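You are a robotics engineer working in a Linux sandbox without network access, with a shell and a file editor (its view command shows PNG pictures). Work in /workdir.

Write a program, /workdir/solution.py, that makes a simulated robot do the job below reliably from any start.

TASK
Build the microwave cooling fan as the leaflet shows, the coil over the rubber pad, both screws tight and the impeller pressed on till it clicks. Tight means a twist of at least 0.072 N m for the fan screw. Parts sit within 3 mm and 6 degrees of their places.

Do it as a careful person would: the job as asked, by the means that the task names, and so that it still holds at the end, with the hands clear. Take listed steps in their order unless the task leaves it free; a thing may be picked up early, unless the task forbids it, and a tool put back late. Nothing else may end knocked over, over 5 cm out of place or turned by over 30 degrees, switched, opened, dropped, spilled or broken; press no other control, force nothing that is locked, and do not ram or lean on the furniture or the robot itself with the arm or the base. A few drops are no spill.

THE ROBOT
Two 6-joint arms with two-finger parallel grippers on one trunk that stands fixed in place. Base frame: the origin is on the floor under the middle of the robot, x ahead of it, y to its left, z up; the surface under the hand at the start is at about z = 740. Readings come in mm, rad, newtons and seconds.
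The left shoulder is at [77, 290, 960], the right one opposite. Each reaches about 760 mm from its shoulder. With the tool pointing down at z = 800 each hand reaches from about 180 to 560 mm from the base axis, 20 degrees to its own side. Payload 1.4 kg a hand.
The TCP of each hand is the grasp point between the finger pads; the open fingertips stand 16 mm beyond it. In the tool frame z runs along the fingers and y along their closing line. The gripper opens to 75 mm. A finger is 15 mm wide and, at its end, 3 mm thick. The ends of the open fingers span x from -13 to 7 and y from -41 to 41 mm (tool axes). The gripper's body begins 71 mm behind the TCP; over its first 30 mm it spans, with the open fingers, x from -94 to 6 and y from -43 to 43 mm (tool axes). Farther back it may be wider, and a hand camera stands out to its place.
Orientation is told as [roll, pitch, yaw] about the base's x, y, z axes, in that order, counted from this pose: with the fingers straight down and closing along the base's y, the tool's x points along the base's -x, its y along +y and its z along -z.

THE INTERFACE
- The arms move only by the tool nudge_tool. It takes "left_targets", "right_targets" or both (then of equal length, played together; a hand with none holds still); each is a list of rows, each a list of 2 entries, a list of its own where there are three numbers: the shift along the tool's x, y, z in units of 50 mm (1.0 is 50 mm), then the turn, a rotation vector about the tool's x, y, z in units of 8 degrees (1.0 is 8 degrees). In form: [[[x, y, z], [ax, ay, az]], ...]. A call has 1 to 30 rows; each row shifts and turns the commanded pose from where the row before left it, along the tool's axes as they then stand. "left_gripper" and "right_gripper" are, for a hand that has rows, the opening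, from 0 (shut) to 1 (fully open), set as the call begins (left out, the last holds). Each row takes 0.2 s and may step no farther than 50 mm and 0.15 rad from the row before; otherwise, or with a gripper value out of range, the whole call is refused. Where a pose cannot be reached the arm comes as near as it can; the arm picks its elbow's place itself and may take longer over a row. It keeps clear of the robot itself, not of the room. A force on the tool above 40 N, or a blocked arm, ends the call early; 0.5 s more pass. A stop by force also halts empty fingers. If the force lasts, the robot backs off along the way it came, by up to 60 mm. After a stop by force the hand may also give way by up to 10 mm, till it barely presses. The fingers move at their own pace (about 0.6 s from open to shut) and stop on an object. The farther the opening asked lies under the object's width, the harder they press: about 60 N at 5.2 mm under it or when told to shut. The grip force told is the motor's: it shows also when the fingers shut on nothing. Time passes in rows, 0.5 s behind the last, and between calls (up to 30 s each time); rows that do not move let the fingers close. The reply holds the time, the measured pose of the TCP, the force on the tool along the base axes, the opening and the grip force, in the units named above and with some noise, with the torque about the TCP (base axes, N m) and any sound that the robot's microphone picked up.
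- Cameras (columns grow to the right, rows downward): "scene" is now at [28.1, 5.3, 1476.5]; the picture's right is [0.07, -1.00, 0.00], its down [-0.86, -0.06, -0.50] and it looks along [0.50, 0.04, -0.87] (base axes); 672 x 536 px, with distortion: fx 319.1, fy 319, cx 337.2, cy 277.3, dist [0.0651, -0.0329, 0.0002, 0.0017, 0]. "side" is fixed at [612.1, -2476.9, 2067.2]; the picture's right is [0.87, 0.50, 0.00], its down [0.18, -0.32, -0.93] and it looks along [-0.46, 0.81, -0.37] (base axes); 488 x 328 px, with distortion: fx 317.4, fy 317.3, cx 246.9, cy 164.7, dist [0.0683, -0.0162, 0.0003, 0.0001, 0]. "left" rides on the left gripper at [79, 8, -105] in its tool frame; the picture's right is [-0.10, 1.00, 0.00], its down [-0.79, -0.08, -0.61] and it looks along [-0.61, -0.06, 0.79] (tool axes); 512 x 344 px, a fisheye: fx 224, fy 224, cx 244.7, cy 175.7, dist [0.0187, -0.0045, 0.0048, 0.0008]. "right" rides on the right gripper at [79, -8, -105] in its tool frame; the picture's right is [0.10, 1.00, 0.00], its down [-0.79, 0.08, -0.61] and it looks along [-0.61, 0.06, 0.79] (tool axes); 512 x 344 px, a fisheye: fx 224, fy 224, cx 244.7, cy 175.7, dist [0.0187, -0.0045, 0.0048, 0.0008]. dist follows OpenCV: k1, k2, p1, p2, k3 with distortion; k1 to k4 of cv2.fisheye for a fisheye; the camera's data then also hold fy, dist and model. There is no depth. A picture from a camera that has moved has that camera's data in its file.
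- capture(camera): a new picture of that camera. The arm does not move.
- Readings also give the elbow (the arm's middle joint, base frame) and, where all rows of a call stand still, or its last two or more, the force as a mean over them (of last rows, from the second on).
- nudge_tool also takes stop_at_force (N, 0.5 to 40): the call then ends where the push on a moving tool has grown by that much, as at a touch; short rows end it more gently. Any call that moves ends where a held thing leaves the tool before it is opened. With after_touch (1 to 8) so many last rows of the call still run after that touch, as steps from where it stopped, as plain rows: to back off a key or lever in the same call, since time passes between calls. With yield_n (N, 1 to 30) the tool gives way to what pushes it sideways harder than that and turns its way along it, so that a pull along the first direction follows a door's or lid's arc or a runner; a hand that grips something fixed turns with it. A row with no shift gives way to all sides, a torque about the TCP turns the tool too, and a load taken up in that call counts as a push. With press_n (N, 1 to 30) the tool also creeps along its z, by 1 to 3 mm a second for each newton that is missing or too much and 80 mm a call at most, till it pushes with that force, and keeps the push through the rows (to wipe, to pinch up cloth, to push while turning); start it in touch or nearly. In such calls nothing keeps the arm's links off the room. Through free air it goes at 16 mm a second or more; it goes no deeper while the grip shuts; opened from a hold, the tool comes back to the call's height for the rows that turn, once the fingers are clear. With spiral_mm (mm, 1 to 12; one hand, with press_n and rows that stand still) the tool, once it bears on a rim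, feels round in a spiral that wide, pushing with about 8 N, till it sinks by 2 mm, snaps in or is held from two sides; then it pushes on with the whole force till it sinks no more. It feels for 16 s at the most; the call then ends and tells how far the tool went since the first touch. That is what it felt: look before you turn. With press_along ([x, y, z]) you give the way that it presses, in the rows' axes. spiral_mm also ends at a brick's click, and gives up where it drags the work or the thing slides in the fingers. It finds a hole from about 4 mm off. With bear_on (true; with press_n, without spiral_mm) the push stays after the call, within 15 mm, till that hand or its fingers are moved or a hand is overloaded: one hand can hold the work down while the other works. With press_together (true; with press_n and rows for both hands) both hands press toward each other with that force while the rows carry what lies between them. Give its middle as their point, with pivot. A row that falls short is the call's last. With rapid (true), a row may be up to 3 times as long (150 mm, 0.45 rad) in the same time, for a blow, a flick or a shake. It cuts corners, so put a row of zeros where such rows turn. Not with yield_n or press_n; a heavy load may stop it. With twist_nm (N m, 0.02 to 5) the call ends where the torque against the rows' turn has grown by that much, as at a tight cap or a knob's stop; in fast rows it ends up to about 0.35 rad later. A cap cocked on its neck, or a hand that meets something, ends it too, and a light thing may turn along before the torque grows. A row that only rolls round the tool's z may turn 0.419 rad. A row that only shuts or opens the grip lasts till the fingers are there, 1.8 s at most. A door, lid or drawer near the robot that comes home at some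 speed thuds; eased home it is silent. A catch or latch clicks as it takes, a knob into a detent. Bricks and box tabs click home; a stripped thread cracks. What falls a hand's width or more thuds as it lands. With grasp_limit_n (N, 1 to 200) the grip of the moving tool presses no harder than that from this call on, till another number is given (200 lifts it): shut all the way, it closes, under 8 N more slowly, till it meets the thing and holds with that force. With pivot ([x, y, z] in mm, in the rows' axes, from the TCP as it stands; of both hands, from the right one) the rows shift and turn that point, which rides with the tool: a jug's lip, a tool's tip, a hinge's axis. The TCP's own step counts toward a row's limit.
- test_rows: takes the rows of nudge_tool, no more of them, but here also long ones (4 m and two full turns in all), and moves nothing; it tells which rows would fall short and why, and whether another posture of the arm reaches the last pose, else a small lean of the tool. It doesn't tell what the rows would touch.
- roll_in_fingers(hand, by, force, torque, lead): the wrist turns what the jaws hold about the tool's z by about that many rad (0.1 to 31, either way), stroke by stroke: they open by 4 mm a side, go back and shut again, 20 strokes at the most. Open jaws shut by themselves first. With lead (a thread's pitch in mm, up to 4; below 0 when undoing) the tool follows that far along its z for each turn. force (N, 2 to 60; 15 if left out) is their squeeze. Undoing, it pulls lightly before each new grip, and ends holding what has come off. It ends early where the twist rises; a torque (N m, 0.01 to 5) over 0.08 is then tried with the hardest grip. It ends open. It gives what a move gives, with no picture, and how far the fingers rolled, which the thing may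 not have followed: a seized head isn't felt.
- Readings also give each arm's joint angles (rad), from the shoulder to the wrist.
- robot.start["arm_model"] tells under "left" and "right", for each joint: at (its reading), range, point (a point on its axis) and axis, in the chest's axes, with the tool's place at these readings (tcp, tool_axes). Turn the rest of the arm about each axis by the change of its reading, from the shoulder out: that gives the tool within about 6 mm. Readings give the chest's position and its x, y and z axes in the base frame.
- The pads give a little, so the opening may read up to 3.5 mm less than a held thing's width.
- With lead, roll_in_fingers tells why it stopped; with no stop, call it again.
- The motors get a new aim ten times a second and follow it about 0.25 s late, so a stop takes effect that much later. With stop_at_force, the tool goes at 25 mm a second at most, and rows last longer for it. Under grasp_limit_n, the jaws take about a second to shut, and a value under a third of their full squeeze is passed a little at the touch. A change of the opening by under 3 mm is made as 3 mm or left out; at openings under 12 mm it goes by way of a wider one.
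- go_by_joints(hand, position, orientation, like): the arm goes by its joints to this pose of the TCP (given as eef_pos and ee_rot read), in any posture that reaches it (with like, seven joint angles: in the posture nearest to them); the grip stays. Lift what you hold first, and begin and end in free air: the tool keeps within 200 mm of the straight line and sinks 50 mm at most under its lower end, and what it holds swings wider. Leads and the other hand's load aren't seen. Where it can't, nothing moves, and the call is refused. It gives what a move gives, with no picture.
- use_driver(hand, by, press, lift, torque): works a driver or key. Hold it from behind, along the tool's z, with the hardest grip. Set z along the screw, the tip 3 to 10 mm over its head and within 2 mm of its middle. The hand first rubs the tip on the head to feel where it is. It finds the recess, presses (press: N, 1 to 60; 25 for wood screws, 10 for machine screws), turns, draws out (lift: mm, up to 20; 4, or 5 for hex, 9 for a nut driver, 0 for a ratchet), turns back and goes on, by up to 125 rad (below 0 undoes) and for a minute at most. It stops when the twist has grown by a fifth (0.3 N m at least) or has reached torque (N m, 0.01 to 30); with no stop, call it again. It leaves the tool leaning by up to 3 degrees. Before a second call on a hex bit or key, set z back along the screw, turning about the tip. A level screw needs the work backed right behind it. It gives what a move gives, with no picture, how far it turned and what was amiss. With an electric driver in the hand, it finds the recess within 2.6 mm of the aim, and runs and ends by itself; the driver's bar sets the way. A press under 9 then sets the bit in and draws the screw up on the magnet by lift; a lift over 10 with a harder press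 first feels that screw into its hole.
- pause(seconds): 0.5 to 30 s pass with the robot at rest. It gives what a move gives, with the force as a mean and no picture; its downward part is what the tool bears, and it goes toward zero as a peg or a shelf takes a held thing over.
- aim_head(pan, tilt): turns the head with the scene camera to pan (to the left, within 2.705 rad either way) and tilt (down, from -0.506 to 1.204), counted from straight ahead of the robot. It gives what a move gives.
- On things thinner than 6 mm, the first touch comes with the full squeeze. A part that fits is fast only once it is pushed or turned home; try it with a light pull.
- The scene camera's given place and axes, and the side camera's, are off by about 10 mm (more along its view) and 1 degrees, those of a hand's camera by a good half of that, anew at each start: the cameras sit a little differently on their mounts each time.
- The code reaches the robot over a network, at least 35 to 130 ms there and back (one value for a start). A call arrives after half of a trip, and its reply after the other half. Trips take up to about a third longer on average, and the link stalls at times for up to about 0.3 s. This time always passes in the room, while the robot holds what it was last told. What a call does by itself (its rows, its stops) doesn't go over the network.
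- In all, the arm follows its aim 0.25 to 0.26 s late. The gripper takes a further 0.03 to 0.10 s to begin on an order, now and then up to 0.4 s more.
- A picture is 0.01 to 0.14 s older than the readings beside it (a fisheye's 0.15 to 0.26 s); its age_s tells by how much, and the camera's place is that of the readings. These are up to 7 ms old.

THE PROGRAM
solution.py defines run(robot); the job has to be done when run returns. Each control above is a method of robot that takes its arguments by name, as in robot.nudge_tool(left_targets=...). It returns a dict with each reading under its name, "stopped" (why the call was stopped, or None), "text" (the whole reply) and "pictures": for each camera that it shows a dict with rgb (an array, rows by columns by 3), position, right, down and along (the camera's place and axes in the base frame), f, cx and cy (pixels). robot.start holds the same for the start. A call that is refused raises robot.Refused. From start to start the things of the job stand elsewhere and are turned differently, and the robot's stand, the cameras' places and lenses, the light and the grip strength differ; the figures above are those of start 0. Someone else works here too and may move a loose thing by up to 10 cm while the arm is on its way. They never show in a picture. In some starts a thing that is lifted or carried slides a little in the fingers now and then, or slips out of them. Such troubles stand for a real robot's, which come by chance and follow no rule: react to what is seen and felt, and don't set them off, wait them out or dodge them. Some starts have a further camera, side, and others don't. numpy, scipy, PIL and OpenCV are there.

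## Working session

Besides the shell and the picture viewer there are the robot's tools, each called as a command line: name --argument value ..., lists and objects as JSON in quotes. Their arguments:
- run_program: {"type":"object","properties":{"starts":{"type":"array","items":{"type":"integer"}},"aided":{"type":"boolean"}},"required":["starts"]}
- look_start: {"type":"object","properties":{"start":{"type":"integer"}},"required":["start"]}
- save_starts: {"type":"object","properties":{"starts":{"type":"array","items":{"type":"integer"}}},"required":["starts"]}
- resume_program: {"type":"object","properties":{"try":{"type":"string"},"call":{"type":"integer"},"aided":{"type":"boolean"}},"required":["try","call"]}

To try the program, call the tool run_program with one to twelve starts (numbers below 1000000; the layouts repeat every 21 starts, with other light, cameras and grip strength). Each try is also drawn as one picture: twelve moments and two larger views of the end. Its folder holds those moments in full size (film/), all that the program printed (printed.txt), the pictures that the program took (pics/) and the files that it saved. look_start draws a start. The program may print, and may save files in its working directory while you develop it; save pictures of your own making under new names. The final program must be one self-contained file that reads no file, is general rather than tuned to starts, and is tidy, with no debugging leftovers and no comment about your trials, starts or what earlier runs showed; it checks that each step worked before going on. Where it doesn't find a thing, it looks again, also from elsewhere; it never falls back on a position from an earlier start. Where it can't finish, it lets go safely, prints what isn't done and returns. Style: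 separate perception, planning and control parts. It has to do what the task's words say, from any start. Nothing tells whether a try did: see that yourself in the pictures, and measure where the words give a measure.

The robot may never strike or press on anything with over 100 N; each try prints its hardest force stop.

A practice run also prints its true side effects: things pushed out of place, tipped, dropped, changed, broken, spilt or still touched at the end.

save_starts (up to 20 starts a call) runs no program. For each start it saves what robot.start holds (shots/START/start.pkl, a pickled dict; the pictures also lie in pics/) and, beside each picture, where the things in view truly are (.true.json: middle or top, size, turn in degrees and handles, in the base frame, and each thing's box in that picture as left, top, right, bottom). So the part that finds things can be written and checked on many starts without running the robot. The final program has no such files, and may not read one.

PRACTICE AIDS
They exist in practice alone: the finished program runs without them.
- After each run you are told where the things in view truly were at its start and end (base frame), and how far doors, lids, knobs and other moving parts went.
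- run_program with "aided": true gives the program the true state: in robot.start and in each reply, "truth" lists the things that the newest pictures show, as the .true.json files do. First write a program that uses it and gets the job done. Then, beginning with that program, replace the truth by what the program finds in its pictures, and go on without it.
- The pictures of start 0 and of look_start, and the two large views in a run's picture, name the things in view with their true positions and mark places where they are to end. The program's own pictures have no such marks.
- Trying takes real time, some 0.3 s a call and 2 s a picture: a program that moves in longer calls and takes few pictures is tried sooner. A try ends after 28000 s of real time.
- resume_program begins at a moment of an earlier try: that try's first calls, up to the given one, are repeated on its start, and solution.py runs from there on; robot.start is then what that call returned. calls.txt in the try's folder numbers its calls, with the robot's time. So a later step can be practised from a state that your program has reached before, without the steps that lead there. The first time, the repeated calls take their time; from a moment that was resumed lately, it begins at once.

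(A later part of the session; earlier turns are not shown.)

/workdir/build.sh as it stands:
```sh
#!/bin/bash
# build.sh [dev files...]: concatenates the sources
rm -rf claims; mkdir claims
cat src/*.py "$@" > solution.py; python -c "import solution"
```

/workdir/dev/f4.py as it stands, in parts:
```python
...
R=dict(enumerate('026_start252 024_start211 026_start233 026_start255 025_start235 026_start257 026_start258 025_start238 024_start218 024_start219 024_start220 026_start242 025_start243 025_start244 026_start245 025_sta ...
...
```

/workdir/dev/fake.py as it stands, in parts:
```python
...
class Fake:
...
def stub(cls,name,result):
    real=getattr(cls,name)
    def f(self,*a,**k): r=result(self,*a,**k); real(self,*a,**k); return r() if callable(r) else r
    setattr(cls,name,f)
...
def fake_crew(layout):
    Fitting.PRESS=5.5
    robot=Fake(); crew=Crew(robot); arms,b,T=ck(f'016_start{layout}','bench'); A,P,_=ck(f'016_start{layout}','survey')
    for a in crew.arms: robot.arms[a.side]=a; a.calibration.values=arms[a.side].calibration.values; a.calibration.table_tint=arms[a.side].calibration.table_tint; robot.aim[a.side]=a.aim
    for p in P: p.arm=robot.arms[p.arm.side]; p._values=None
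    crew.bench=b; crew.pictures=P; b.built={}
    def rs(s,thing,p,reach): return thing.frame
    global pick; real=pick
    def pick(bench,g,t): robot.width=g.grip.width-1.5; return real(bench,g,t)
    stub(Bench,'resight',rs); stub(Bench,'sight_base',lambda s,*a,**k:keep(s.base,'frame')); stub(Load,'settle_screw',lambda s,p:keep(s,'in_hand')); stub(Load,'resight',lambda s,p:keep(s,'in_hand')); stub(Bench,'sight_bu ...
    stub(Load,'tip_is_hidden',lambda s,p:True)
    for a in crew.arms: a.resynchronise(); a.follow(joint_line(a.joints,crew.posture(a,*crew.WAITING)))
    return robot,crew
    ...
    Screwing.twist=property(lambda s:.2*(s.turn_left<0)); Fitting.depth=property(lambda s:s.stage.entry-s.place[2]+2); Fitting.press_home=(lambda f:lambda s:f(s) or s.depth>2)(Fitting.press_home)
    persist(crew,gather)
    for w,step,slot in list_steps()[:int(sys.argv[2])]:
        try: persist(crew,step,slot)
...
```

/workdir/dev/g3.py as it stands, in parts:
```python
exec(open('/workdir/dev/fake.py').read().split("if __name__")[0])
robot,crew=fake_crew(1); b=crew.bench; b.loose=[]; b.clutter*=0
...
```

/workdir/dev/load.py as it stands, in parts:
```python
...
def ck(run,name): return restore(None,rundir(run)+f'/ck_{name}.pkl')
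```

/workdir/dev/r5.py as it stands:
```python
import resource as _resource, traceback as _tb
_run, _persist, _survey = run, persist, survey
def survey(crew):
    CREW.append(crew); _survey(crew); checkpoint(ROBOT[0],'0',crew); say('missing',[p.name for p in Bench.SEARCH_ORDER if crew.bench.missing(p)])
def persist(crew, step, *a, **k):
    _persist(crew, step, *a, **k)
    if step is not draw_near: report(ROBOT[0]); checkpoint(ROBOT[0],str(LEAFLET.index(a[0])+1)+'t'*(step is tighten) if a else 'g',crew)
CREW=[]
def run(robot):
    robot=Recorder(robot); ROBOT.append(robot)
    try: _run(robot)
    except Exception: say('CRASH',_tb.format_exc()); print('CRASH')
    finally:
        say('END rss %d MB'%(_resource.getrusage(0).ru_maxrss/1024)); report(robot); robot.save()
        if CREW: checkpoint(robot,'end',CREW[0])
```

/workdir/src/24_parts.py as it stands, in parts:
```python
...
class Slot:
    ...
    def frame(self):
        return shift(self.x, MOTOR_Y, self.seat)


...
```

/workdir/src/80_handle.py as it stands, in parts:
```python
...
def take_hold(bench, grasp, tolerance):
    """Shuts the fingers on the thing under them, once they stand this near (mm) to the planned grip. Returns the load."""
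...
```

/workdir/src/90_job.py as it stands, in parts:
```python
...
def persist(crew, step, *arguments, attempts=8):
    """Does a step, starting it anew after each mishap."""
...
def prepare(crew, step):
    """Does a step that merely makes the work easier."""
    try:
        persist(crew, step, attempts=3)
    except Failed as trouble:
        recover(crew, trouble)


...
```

```bash
cd /workdir && cat src/60_arm.py
```

```text
# ======================================================================
# Control: the arm
# ======================================================================

class Slack:
    """Learns how far each joint's command has to lead the joint: friction, sag and the load's weight."""

    STIFFNESS = np.array([80.0, 80.0, 80.0, 10.0, 10.0, 10.0])
    NOISE = np.array([2.5, 4.0, 5.0, 4.0, 2.0, 2.0]) * 1e-3

    def __init__(self, kinematics):
        self.kinematics = kinematics
        self.state = np.r_[0, -4, -2, 0, 0, 0, 10, 27, 18, 22, 20, 19, 0] * 1e-3
        self.covariance = np.diag(np.r_[1.5, 4, 4, 3, 2, 2, 1.5, 3, 3, 3, 2, 2, 0] ** 2 * 1e-6)
        self.rest = np.zeros(6)

    def _terms(self, q, sense):
        weight = 9.81e-3 * self.kinematics.jacobian(q)[2] / self.STIFFNESS
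        friction = np.ones(6)
        friction[1] += 0.06 * (self.kinematics.gravity_torques(q)[1] - 8)
        return np.c_[np.eye(6), np.diag(sense * friction), weight]

    def lead(self, q, sense=0.0):
        return self._terms(q, sense) @ self.state + self.rest * (1 - np.abs(sense))

    def friction(self, q):
        return (self.lead(q, np.ones(6)) - self.lead(q, -np.ones(6))) / 2

    def learn_creep(self, creep):
        """The big joints were to stand still, but have crept this far."""
        self.rest[:3] = np.clip(self.rest[:3] - creep[:3], -0.016, 0.016)

    def learn(self, q, sense, lead):
        terms = self._terms(q, sense)[sense != 0]
        if len(terms):
            self.covariance[:6, :6] += np.diag((0.15 * self.NOISE) ** 2)
            spread = terms @ self.covariance @ terms.T + np.diag(self.NOISE[sense != 0] ** 2)
            bound = 2.5 * np.sqrt(np.diag(spread))
            gain = self.covariance @ terms.T @ np.linalg.inv(spread)
            self.state = self.state + gain @ np.clip(lead[sense != 0] - terms @ self.state, -bound, bound)
            self.covariance = self.covariance - gain @ terms @ self.covariance

    def carry(self, mass):
        self.state[12] = mass
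        self.covariance[12] = self.covariance[:, 12] = 0
        self.covariance[12, 12] = (0.3 * mass) ** 2


class Arm:
    """Moves one hand along paths of true poses."""

    ROW_MM, ROW_RAD, MOST_ROWS = 50.0, np.radians(8), 30
    LONGEST_MM, LONGEST_RAD = 48.0, 0.145
    SMALLEST_MOVE, MOST_STRAIN, HARDEST_TOW = 0.002, 0.14, 9.0
    TRIM_NOISE = np.array([0, 0, 0, 4.0, 1.8, 3.0]) * 1e-3
    LASH = np.array([1.5, 0.01, 0.01, 0.5, 0.8, 0.7]) * 1e-3
    WIND_UP = np.array([0.15, 0.05, 0.06, 0.06, 0.08, 0.07])

    def __init__(self, robot, side):
        self.robot, self.side = robot, side
        self.kinematics = Kinematics(side, robot.start)
        self.slack = Slack(self.kinematics)
        self.trim_lead, self.trims = np.array([0, 0, 0, 2.5, -1.3, -5.0]) * 1e-3, np.zeros(6)
        self.in_step = False
        self.heard = ""
        self.load = None
        self.anchor = None
        self.mishaps = []
        self.aim = self._pose_in(robot.start)
        self.motors, self.sense = self.kinematics.solve(self.aim), np.zeros(6)
        self._read(robot.start)
        view = robot.start["pictures"][side]
        axes = Rotation.from_matrix(np.array([view["right"], view["down"], view["along"]]).T).as_matrix()
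        self.calibration = Calibration(self.kinematics, inverse(self.aim) @ pose(axes, view["position"]))

    @property
    def tool(self):
        return self.calibration.tool(self.joints)

    @property
    def lowest(self):
        """The height of the fingertips."""
        return Hand.lowest(self.tool, self.opening)

    @property
    def has_heard_click(self):
        return "snap" in self.heard or "click" in self.heard

    def _pose_in(self, reply):
        axes = Rotation.from_euler("xyz", reply[self.side + "_ee_rot"]).as_matrix()
        return pose(axes, reply[self.side + "_eef_pos"]) @ TOOL_DOWN

    def _read(self, reply):
        self.reply = reply
        self.opening = reply[self.side + "_gripper_width"]
        self.squeeze = reply[self.side + "_gripper_force"] #DBG
        self.moment = reply[self.side + "_moment"][2]
        angles = self.kinematics.own_angles(np.array(reply[self.side + "_joint angles"])[Kinematics.REAL_JOINTS])
        motors = self.kinematics.refine(angles, self._pose_in(reply))
        self.sense = np.clip(self.sense + (motors - self.motors) / self.LASH, -1, 1)
        self.motors = motors
        strain = np.clip(self.kinematics.solve(self.aim) - motors, -0.08, 0.08)
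        self.joints = motors - self.LASH * self.sense - self.WIND_UP * strain
        if self.anchor is not None:
            self.slack.rest[:3] = np.clip(self.anchor - self.joints[:3], -0.03, 0.03)

    @contextlib.contextmanager
    def anchored(self):
        """Keeps the command of the big joints where they are now, however they creep while the wrist works."""
        rest, self.anchor = self.slack.rest.copy(), self.joints[:3].copy()
        try:
            yield
        finally:
            self.slack.rest, self.anchor = rest, None

    def photograph(self):
        return Picture(self.robot.capture(camera=self.side)["pictures"][self.side], self)

    def rows(self, aims, stretch):
        rows = []
        for aim in aims:
            twist = to_twist(inverse(self.aim) @ aim)
            count = int(max(norm(twist[:3]) / self.LONGEST_MM, norm(twist[3:]) / self.LONGEST_RAD) / stretch) + 1
            for stop in [blend(self.aim, aim, (i + 1) / count) for i in range(count)]:
                twist = to_twist(inverse(self.aim) @ stop)
                rows.append([(twist[:3] / self.ROW_MM).tolist(), (twist[3:] / self.ROW_RAD).tolist()])
                self.aim = stop
        return rows

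    def command(self, joint_rows, opening=None, **options):
        """Sends joint commands, one for each row."""
        rows = self.rows(self.kinematics.forward(self.kinematics.within_limits(np.array(joint_rows))),
                         3 if options.get("rapid") else 1)
        if opening is not None:
            options[self.side + "_gripper"] = float(np.clip(opening / Hand.FULL_OPENING, 0, 1))
        for first in range(0, len(rows), self.MOST_ROWS):
            reply = self.robot.nudge_tool(**{self.side + "_targets": rows[first:first + self.MOST_ROWS]}, **options)
            self.heard += reply["text"]
            stopped = str(reply["stopped"] or "")
            if stopped:
                self.aim = self._pose_in(reply)
            self.in_step &= not stopped and "out of reach" not in reply["text"]
            self._read(reply)
            if "left the tool" in stopped or self.load and self.opening < self.load.least_opening:
                raise Slipped(f"the {self.side} hand has lost its hold")
            if stopped:
                raise Stopped(f"the {self.side} arm was stopped: {stopped}")

    def resynchronise(self):
        """Gives an absolute command, so that the commanded pose is known. The hand must be in free air."""
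        if not self.in_step:
            aim = self.kinematics.forward(self.joints)
            angles = Rotation.from_matrix((aim @ TOOL_DOWN)[:3, :3]).as_euler("xyz")
            try:
                reply = self.robot.go_by_joints(hand=self.side, position=aim[:3, 3].tolist(), orientation=angles.tolist())
            except self.robot.Refused:
                return
            self.aim, self.in_step = aim, True
            self._read(reply)

    def _timed(self, path, speed):
        """Joint positions along a path, one for each row, slower toward both its ends."""
        tools = self.kinematics.forward(path)
        turns = norm(rotation_vector(tools[:-1, :3, :3].swapaxes(1, 2) @ tools[1:, :3, :3]))
        along = np.r_[0, np.cumsum(np.maximum(norm(np.diff(tools[:, :3, 3], axis=0)), 330 * turns))]
        marks = np.linspace(0, along[-1], 200)
        speeds = np.minimum(speed, np.minimum(45 + 3.5 * marks, 18 + 4 * marks[::-1]))
        times = np.r_[0, np.cumsum(np.diff(marks) / speeds[1:])]
        stops = np.interp(np.linspace(0, times[-1], 2 + int(times[-1] / 0.2))[1:], times, marks)
        return np.stack([np.interp(stops, along, angles) for angles in path.T], -1)

    def follow(self, path, speed=225.0, press=0.0, free=True, wait=0, **options):
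        """Follows a path of joint angles, leading each joint by its friction.

        The hand first waits for some rows, and at the end the shoulder pushes on downward by press (mm).
        """
        reached, sense, travelled = self.joints, np.zeros(6), np.zeros(6)
        commands = []
        for q in self._timed(np.vstack([reached, path]), speed):
            way = np.where(np.abs(q - reached) > self.SMALLEST_MOVE, np.sign(q - reached), sense)
            step = np.where(way * (q - reached) > 0, q - reached, 0)
            reached, travelled, sense = reached + step, np.where(way == sense, travelled, 0) + step, way
            commands.append(reached + self.slack.lead(q, sense))
        first = np.sign(np.round((commands[0] - self.joints - self.slack.lead(self.joints)) / 0.01))
        start = [self.joints + self.slack.lead(self.joints, share * first) for share in [0.0] * wait + [0.7]]
        end = [commands[-1], commands[-1], reached + self.slack.lead(reached)]
        if press:
            end = [commands[-1], commands[-1] + self._lowering(press / 2)] + [self._pressing(reached, press)] * 2
        self.command(start + commands + end, **options)
        if free and not press and self.kinematics.bend(reached) > 0.45:
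            self.slack.learn(reached, sense * (np.abs(travelled) > 0.012), commands[-1] - self.joints)

    def line_to(self, goal, start=None):
        start = self.tool if start is None else start
        path = straight(self.calibration, start, goal)
        if path is None:
            ends, margins = self.calibration.joints(np.array([start, goal]))
            if margins[1] < 0.005:
                raise Failed(f"the {self.side} arm does not reach there")
            return joint_line(*ends)
        return path

    def glide(self, *goals, speed=120.0, **options):
        """Goes in straight lines through these poses."""
        self.follow(np.vstack([self.line_to(goal, start) for start, goal in zip((None, *goals), goals)]), speed, **options)

    def land(self, *goals, speed=80.0, tolerance=3.5):
        """Glides, and comes anew from a little higher while it ends too far off."""
        target = apply(goals[-1], Hand.PAD)
        for attempt in range(3):
            self.glide(*goals, speed=speed)
            error = apply(self.tool, Hand.PAD) - target
            say('     land', now(), error, 'bend %.2f'%self.kinematics.bend(self.joints)) #DBG
            if norm(error) < tolerance + 1.5 * attempt:
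                return
            self.rise(10 - min(error[2], 5))
            goals = [moved(goals[-1], -0.6 * np.clip(error, -5, 5))]

    def sweep(self, path, opening=None, press=0.0, hasty=False):
        """Sets the fingers, then turns the wrist quickly along a path. The shoulder may press down meanwhile."""
        stops = np.vstack([self.joints, path[(len(path) - 1) % 3::3]])
        senses = np.clip(np.diff(stops, axis=0) * (0, 0, 0, 1, 1, 1) / self.SMALLEST_MOVE, -1, 1) + SHOULDER * bool(press)
        rows = [q + self.slack.lead(q, sense) + self._lowering(press) for q, sense in zip(stops[1:], senses)]
        start = np.r_[path[0, :3], self.joints[3:]]
        waiting = [start + self.slack.lead(start)] * (0 if opening is None else 1 if hasty else 3)
        self.command(waiting + rows + rows[-1:] * (not hasty), opening, rapid=True)

    def grip(self, opening, **options):
        """Shuts or opens the fingers, the arm's command staying as it is."""
        self.command([self.kinematics.solve(self.aim)], opening, **options)

    def take(self, load):
        self.load = load
        self.slack.carry(load.part.mass)

    def release(self, opening):
        self.load = None
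        self.ease()
        self.slack.carry(0.0)
        self.grip(min(opening, Hand.FULL_OPENING), grasp_limit_n=Hand.FULL_SQUEEZE)

    def rise(self, height, speed=120.0):
        """Goes straight up, or by the shoulder where that is out of reach."""
        path = straight(self.calibration, self.tool, raised(self.calibration, self.tool, height))
        self.follow(joint_line(self.joints, self.joints - self._lowering(height)) if path is None else path, speed, free=False)

    def _lowering(self, depth):
        """The turn of the shoulder that lowers the hand by this much."""
        return SHOULDER * depth / -self.kinematics.jacobian(self.joints)[2, 1]

    def _yielding(self, q, force):
        """How far the joints give under a force that the fingertips exert."""
        return self.kinematics.jacobian(q, apply(self.kinematics.forward(q), Hand.PAD))[:3].T @ force * 1e-3 / Slack.STIFFNESS

    def _pressing(self, q, depth):
        """The command that presses down by the shoulder while friction keeps the other joints still."""
        lowering = self._lowering(depth)
        braced = self._yielding(q, -UP)
        bound = 0.6 * self.slack.friction(q)
        return q + self.slack.lead(q, SHOULDER) + lowering + np.clip(braced * lowering[1] / braced[1], -bound, bound) * (1 - SHOULDER)

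    def _lowered_to(self, point, height):
        """The joint angles at which the shoulder alone has brought a point of the hand to this height."""
        q = self.joints
        for _ in range(3):
            place = apply(self.calibration.tool(q), point)
            q = q + SHOULDER * (height - place[2]) / self.calibration.jacobian(q, place)[2, 1]
        return q

    def hover_for(self, goal, gap):
        """The pose from which the shoulder alone lowers the hand to the goal."""
        q, _ = self.calibration.joints(goal)
        return self.calibration.tool(q + SHOULDER * gap / self.kinematics.jacobian(q)[2, 1])

    def trim(self, goal, point, tolerance, span=0.0, tries=3, level=False):
        """Corrects with the wrist where a point of the hand will come down, or where it is if it stays level.

        The span (mm) weighs the hand's turn. Returns how far (mm) it still misses.
        """
        target = apply(goal, point)
        weights = np.array([1, 1, 0, 9, 9, span])
        for attempt in range(tries + 1):
            q = self.joints if level else self._lowered_to(point, target[2])
            tool = self.calibration.tool(q)
            error = weights * np.r_[target - apply(tool, point), rotation_vector(goal[:3, :3] @ tool[:3, :3].T)]
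            miss = norm(error[[0, 1, 5]])
            if miss < tolerance * (1 + 0.25 * attempt) or attempt == tries:
                return miss
            effects = self.calibration.jacobian(q, target)
            effects = weights[:, None] * (effects - (not level) * np.outer(effects[:, 1], effects[2] / effects[2, 1]))
            steps = [np.linalg.solve(e.T @ e + np.diag([1, 1, 1, 1, 1, 60.0]), e.T @ error)
                     for e in (effects * np.r_[0, 0, 0, used] for used in itertools.product((0, 1), repeat=3))]
            self._step_wrist(min(steps[1:], key=lambda step: norm(error - effects @ step) ** 2 + 60 * step[5] ** 2
                                 + (norm(effects.T) ** 2) @ (self.TRIM_NOISE * (step != 0)) ** 2))

    def _step_wrist(self, step):
        """Lands wrist joints finely: each backs off, and then comes to its goal from the same side as ever."""
        q, motors, used = self.joints, self.motors, 1.0 * (step != 0)
        back = q + step - 0.018 * used + self.slack.lead(q, -used)
        stroke = q + step + self.slack.lead(q, used) + self.trim_lead * used
        self.command([back] * (2 if np.abs(step).max() < 0.03 else 3) + [stroke] * 3 + [q + step + self.slack.lead(q)])
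        say('     wrist', now(), self.side, (step*1e3).round()[3:], 'short', ((q+step-self.joints)*used*1e3).round(1)[3:], 'lead', ((self.trim_lead+self.slack.lead(q,used))*1e3).round()[3:], 'creep', ((self.motors-motors)*1e3).round(1)[:3], 'rest', (self.slack.rest*1e3).round()[:3]) #DBG
        if self.anchor is None:
            self.slack.learn_creep(self.motors - motors)
            self.trims += used
            lesson = used * np.clip(q + step - self.joints, -0.012, 0.012) / np.clip(self.trims + 0.5, 1, 4)
            self.trim_lead = np.clip(self.trim_lead + lesson, -0.008, 0.014)

    def dip(self, point, height, press, opening=None):
        """Lowers a point of the hand to this height by the shoulder alone, and presses on by some mm."""
        q, end = self.joints, self._pressing(self._lowered_to(point, height), press)
        start = q + self.slack.lead(q, SHOULDER)
        self.command([start + share * (end - start) for share in (0.15, 0.45, 0.75, 1, 1)], opening)
        if self.anchor is not None:
            self.anchor[1], self.slack.rest[1] = self.joints[1], 0.0

    def rub(self, strength=3.0):
        """Keeps pressing while it pushes sideways all round, ever harder, till the part finds its guide."""
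        pressing = self.kinematics.solve(self.aim)
        angles, forces = np.arange(14) * 1.87, np.linspace(1.2, strength, 14)
        self.command([pressing + self._yielding(self.joints, force * np.array([np.cos(a), np.sin(a), 0])) * (1, 0, 1, 1, 1, 6)
                      for a, force in zip(angles, forces)] + [pressing])

    def push(self, force, rows=5):
        """Presses down with this force (N), aslant only as far as the wrist would be overstrained otherwise."""
        q, start = self.joints, self.kinematics.solve(self.aim)
        yielding, sideways = self._yielding(q, -force * UP), np.array([self._yielding(q, way) for way in np.eye(3)[:2]]).T
        excess = (yielding - np.clip(yielding, -self.MOST_STRAIN, self.MOST_STRAIN))[3:5]
        yielding -= sideways @ np.linalg.lstsq(sideways[3:5], excess, rcond=0.2)[0]
        end = q + self.slack.lead(q, np.clip(yielding / self.slack.friction(q), -1, 1) * (SHOULDER + 0.5 * (1 - SHOULDER))) + yielding
        self.command(np.linspace(start, end, rows + 1)[1:])

    def tow(self, pull):
        """Draws what is gripped over the table, taking part of its weight, with as much force as makes it slide."""
        start, force = self.tool, 2.0
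        for _ in range(25):
            before = self.tool
            left = (pull + (start - before)[:3, 3]) * (1, 1, 0)
            if left @ unit(pull) < 4:
                return
            here, ahead = self.calibration.joints(np.array([moved(start, pull - left + lead * unit(left)) for lead in (0, 8)]))[0]
            end = (ahead + self.slack.lead(ahead, np.clip((ahead - here) / 0.004, -1, 1))
                   + self._yielding(ahead, force * (unit(left) + UP)))
            self.command(np.linspace(self.kinematics.solve(self.aim), end, 4)[1:])
            say('    tow', now(), 'force %.1f'%force, (self.tool-start)[:3,3], (rotation_vector(self.tool[:3,:3]@start[:3,:3].T)*1e3).round(), 'strain', ((end-self.joints)*1e3).round(), self.reply[self.side+'_ft_force'], [(t['centre'],t['yaw'],t['tilt']) for t in self.robot.truth or [] if t['name']=='fan base']) #DBG
            force = np.clip(force + 0.12 * (7 - norm((self.tool - before)[:3, 3])), 0, self.HARDEST_TOW)

    def ease(self, rows=2):
        """Takes the strain off the arm where it is."""
        self.command(np.linspace(self.kinematics.solve(self.aim), self.joints + self.slack.lead(self.joints), rows + 1)[1:])
```

```bash
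cd /workdir && cat dev/r6.py && python - <<'E'
import re
s=open('dev/fake.py').read()
s=s.replace("    stub(Load,'tip_is_hidden',lambda s,p:True)\n","")
s=s.replace("global pick; real=pick\n    def pick(bench,g,t)","global take_hold; real=take_hold\n    def take_hold(bench,g,t)")
s=s.replace("    persist(crew,gather)\n","    prepare(crew,draw_near); print('base',crew.bench.base.frame[:3,3]); persist(crew,gather)\n")
open('dev/fake.py','w').write(s)
E
cat dev/load.py; ./build.sh dev/rec.py; time timeout 500 python dev/fake.py 14 3 2>&1 | tail -20
```

```text
def tighten(crew, slot): pass
_list_steps=list_steps
def list_steps(): return [s for s in _list_steps() if s[1] is fill]
CAP[0]=1000
import runpy,sys
exec(open('/workdir/solution.py').read())
if 'Recorder' not in globals(): exec(open('/workdir/dev/rec.py').read())
exec(open('/workdir/dev/tools.py').read())
def rundir(run): return f'/workdir/runs/{run}' if _os.path.isdir(f'/workdir/runs/{run}') else glob.glob(f'/workdir/runs/{run}*')[0]
def runlog(run): return pickle.load(open(rundir(run)+'/log.pkl','rb'))
def ck(run,name): return restore(None,rundir(run)+f'/ck_{name}.pkl')
Traceback (most recent call last):
  File "/workdir/dev/fake.py", line 47, in <module>
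    robot,crew=fake_crew(int(sys.argv[1])); robot.truth=[dict(name='fan screw',centre=(0,0,812),yaw=0,tilt=0)]
               ~~~~~~~~~^^^^^^^^^^^^^^^^^^
  File "/workdir/dev/fake.py", line 35, in fake_crew
    robot=Fake(); crew=Crew(robot); arms,b,T=ck(f'016_start{layout}','bench'); A,P,_=ck(f'016_start{layout}','survey')
                                             ~~^^^^^^^^^^^^^^^^^^^^^^^^^^^^^^
  File "<string>", line 7, in ck
  File "<string>", line 5, in rundir
IndexError: list index out of range
real	0m0.468s
user	0m0.580s
sys	0m0.044s
```

```bash
cd /workdir && ls runs | tr '\n' ' '; cat dev/f4.py | head -20; cat dev/k8.py
```

```text
002_start1 004_start0 005_start0 006_start0 006_start1 006_start11 006_start13 007_start0 007_start7 008_start1 008_start11 009_start1 010_start1 011_start1 012_start1 013_start1 014_start1 015_start106 015_start127 015_start22 015_start43 015_start64 015_start85 016_start0 016_start1 016_start10 016_start2 016_start3 016_start4 016_start5 016_start6 016_start7 016_start8 016_start9 017_start1 017_start5 018_start1 018_start5 019_start1 019_start13 019_start3 019_start5 019_start8 019_start9 020_start1 020_start3 020_start5 020_start7 020_start8 020_start9 021_start1 021_start10 021_start3 021_start4 021_start5 021_start7 022_start1 023_start1 024_start210 024_start211 024_start213 024_start215 024_start218 024_start219 024_start220 024_start226 025_start233 025_start235 025_start237 025_start238 025_start242 025_start243 025_start244 025_start245 025_start246 025_start248 025_start249 026_start233 026_start242 026_start245 026_start249 026_start250 026_start251 026_start252 026_start255 026_start257 026_start258 026_start268 027_start294 027_start296 027_start297 027_start300 027_start304 027_start306 027_start308 027_start310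 027_start312 027_start313 027_start314 exec(open('/workdir/dev/load.py').read())
R=dict(enumerate('026_start252 024_start211 026_start233 026_start255 025_start235 026_start257 026_start258 025_start238 024_start218 024_start219 024_start220 026_start242 025_start243 025_start244 026_start245 025_start246 026_start268 025_start248 026_start249 026_start250 026_start251'.split()))
if __name__=='__main__':
  from mont import mont
  ims=[]
  for k in (0,1,2,3,6,7,8,9,10,12,14,16,18,19,20):
    c=ck(R[k],'0'); b=c.bench
    H=Relief(b.things,b.clutter).heights; Hc=b.clutter
    im=np.zeros(H.shape+(3,),np.uint8); im[b.bare]=(70,70,70); im[H>0]=(0,200,0); im[(Hc>0)]=np.c_[0*Hc[Hc>0],0*Hc[Hc>0]+np.clip((Hc[Hc>0]-740)*5,0,200),0*Hc[Hc>0]+255]
    i,j=BENCH.cells(b.base.middle); im=im[max(i-110,0):i+70,j-110:j+110][::-1,::-1].copy()
    im=cv2.resize(im,None,fx=1.4,fy=1.4,interpolation=cv2.INTER_NEAREST); cv2.putText(im,'%d (%d,%d)'%(k,*b.base.middle[:2]),(3,14),0,.5,(255,255,255),1); ims.append(im)
  mont('/workdir/v/a.png',ims,1.0,5)
# whole plan for layouts, with haul
exec(open('/workdir/dev/f4.py').read().split("if __name__")[0])
import sys
for k in map(int,sys.argv[1:]):
    c=ck(R[k],'0'); b=c.bench; arms=c.arms; b.built={}
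    for a in arms: a.mishaps=[]; a.anchor=None
    b.loose=[t for t in b.loose if t.part is not SCREW]; b.find(SCREW,c.pictures)
    out='L%d'%k
    far=lambda:max(min(norm((a.kinematics.root-p)[:2]) for a in arms) for p in apply(b.base.frame,[g.point for g in POST_GRIPS]))
    out+=' r%.0f'%far()
    for _ in range(3):
        t0=time.process_time(); tr=plan_haul(arms,b)
        if not tr: break
        g=tr.grasp; out+=' HAUL %s %s c%.1f t%.1f b%.2f'%(g.arm.side[0],(tr.goal-b.base.frame)[:2,3],tr.cost,np.pi-lean(g.tool),g.bend)
        b.base.frame=tr.goal; out+=' r%.0f'%far()
    for _ in range(6):
        tr=plan_gathering(arms,b)
        if not tr: break
        out+=' DRAG %s(%d,%d)'%(tr.grasp.thing.part.name,*tr.grasp.thing.middle[:2]); tr.grasp.thing.frame=tr.goal
    for slot in LEAFLET:
        if 0<LEAFLET.index(slot)<=7:
            tr=plan_haul(arms,b)
            if tr:
                g=tr.grasp; out+=' HAUL@%d %s %s c%.1f t%.1f b%.2f'%(LEAFLET.index(slot),g.arm.side[0],(tr.goal-b.base.frame)[:2,3],tr.cost,np.pi-lean(g.tool),g.bend)
                b.base.frame=tr.goal; out+=' r%.0f'%far()
        for n in range(4):
            tr=plan_fetch(arms,b,slot,n)
            if not tr: out+=' | NONE '+slot.part.name; break
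            g=tr.grasp
            if tr.cost>3.6 or g.askew and slot.part is SCREW or g.grip is None: out+=' | %s %s%s(%d,%d) c%.1f/%.1f t%.1f a%.2f b%.2f'%(g.thing.part.name,g.arm.side[0],'D' if g.grip is None else 'R' if tr.relay else '',*g.thing.middle[:2],tr.cost,g.cost,np.pi-lean(g.tool),g.askew,g.bend)
            b.remove(g.thing)
            if not tr.relay: break
            b.loose.append(Thing(g.thing.part,tr.goal))
        b.built[slot]=Thing(slot.part,slot.frame)
        if slot is LEAFLET[-3]: out+=' || SW '+' '.join('%.1f'%plan_screwing(arms,b,s).cost for s in LEAFLET[-4:-2])
    print(out,flush=True)
```

```bash
cd /workdir && python - <<'E'
s=open('dev/fake.py').read()
s=s.replace("exec(open('/workdir/dev/load.py').read())","exec(open('/workdir/dev/f4.py').read().split('if __name__')[0])")
s=s.replace("arms,b,T=ck(f'016_start{layout}','bench'); A,P,_=ck(f'016_start{layout}','survey')","c=ck(R[layout],'0'); arms={a.side:a for a in c.arms}; b=c.bench; P=c.pictures")
open('dev/fake.py','w').write(s)
E
time timeout 550 python dev/fake.py 14 2 2>&1 | tail -20
```

```text
base [ 514.3  -172.89  740.  ]
fit the grommet t 60 calls 41 cpu 5
fit the grommet t 92 calls 62 cpu 6
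real	0m5.281s
user	0m5.701s
sys	0m0.152s
```

```bash
cd /workdir && sed -i 's/CAP\[0\]=1000/CAP[0]=1150/' dev/r6.py && ./build.sh dev/rec.py dev/r5.py dev/r6.py && rm -rf src_028 && cp -r src src_028 && df -h /workdir | tail -1
```

```text
/dev/vda        252G   12G   71G  14% /
```

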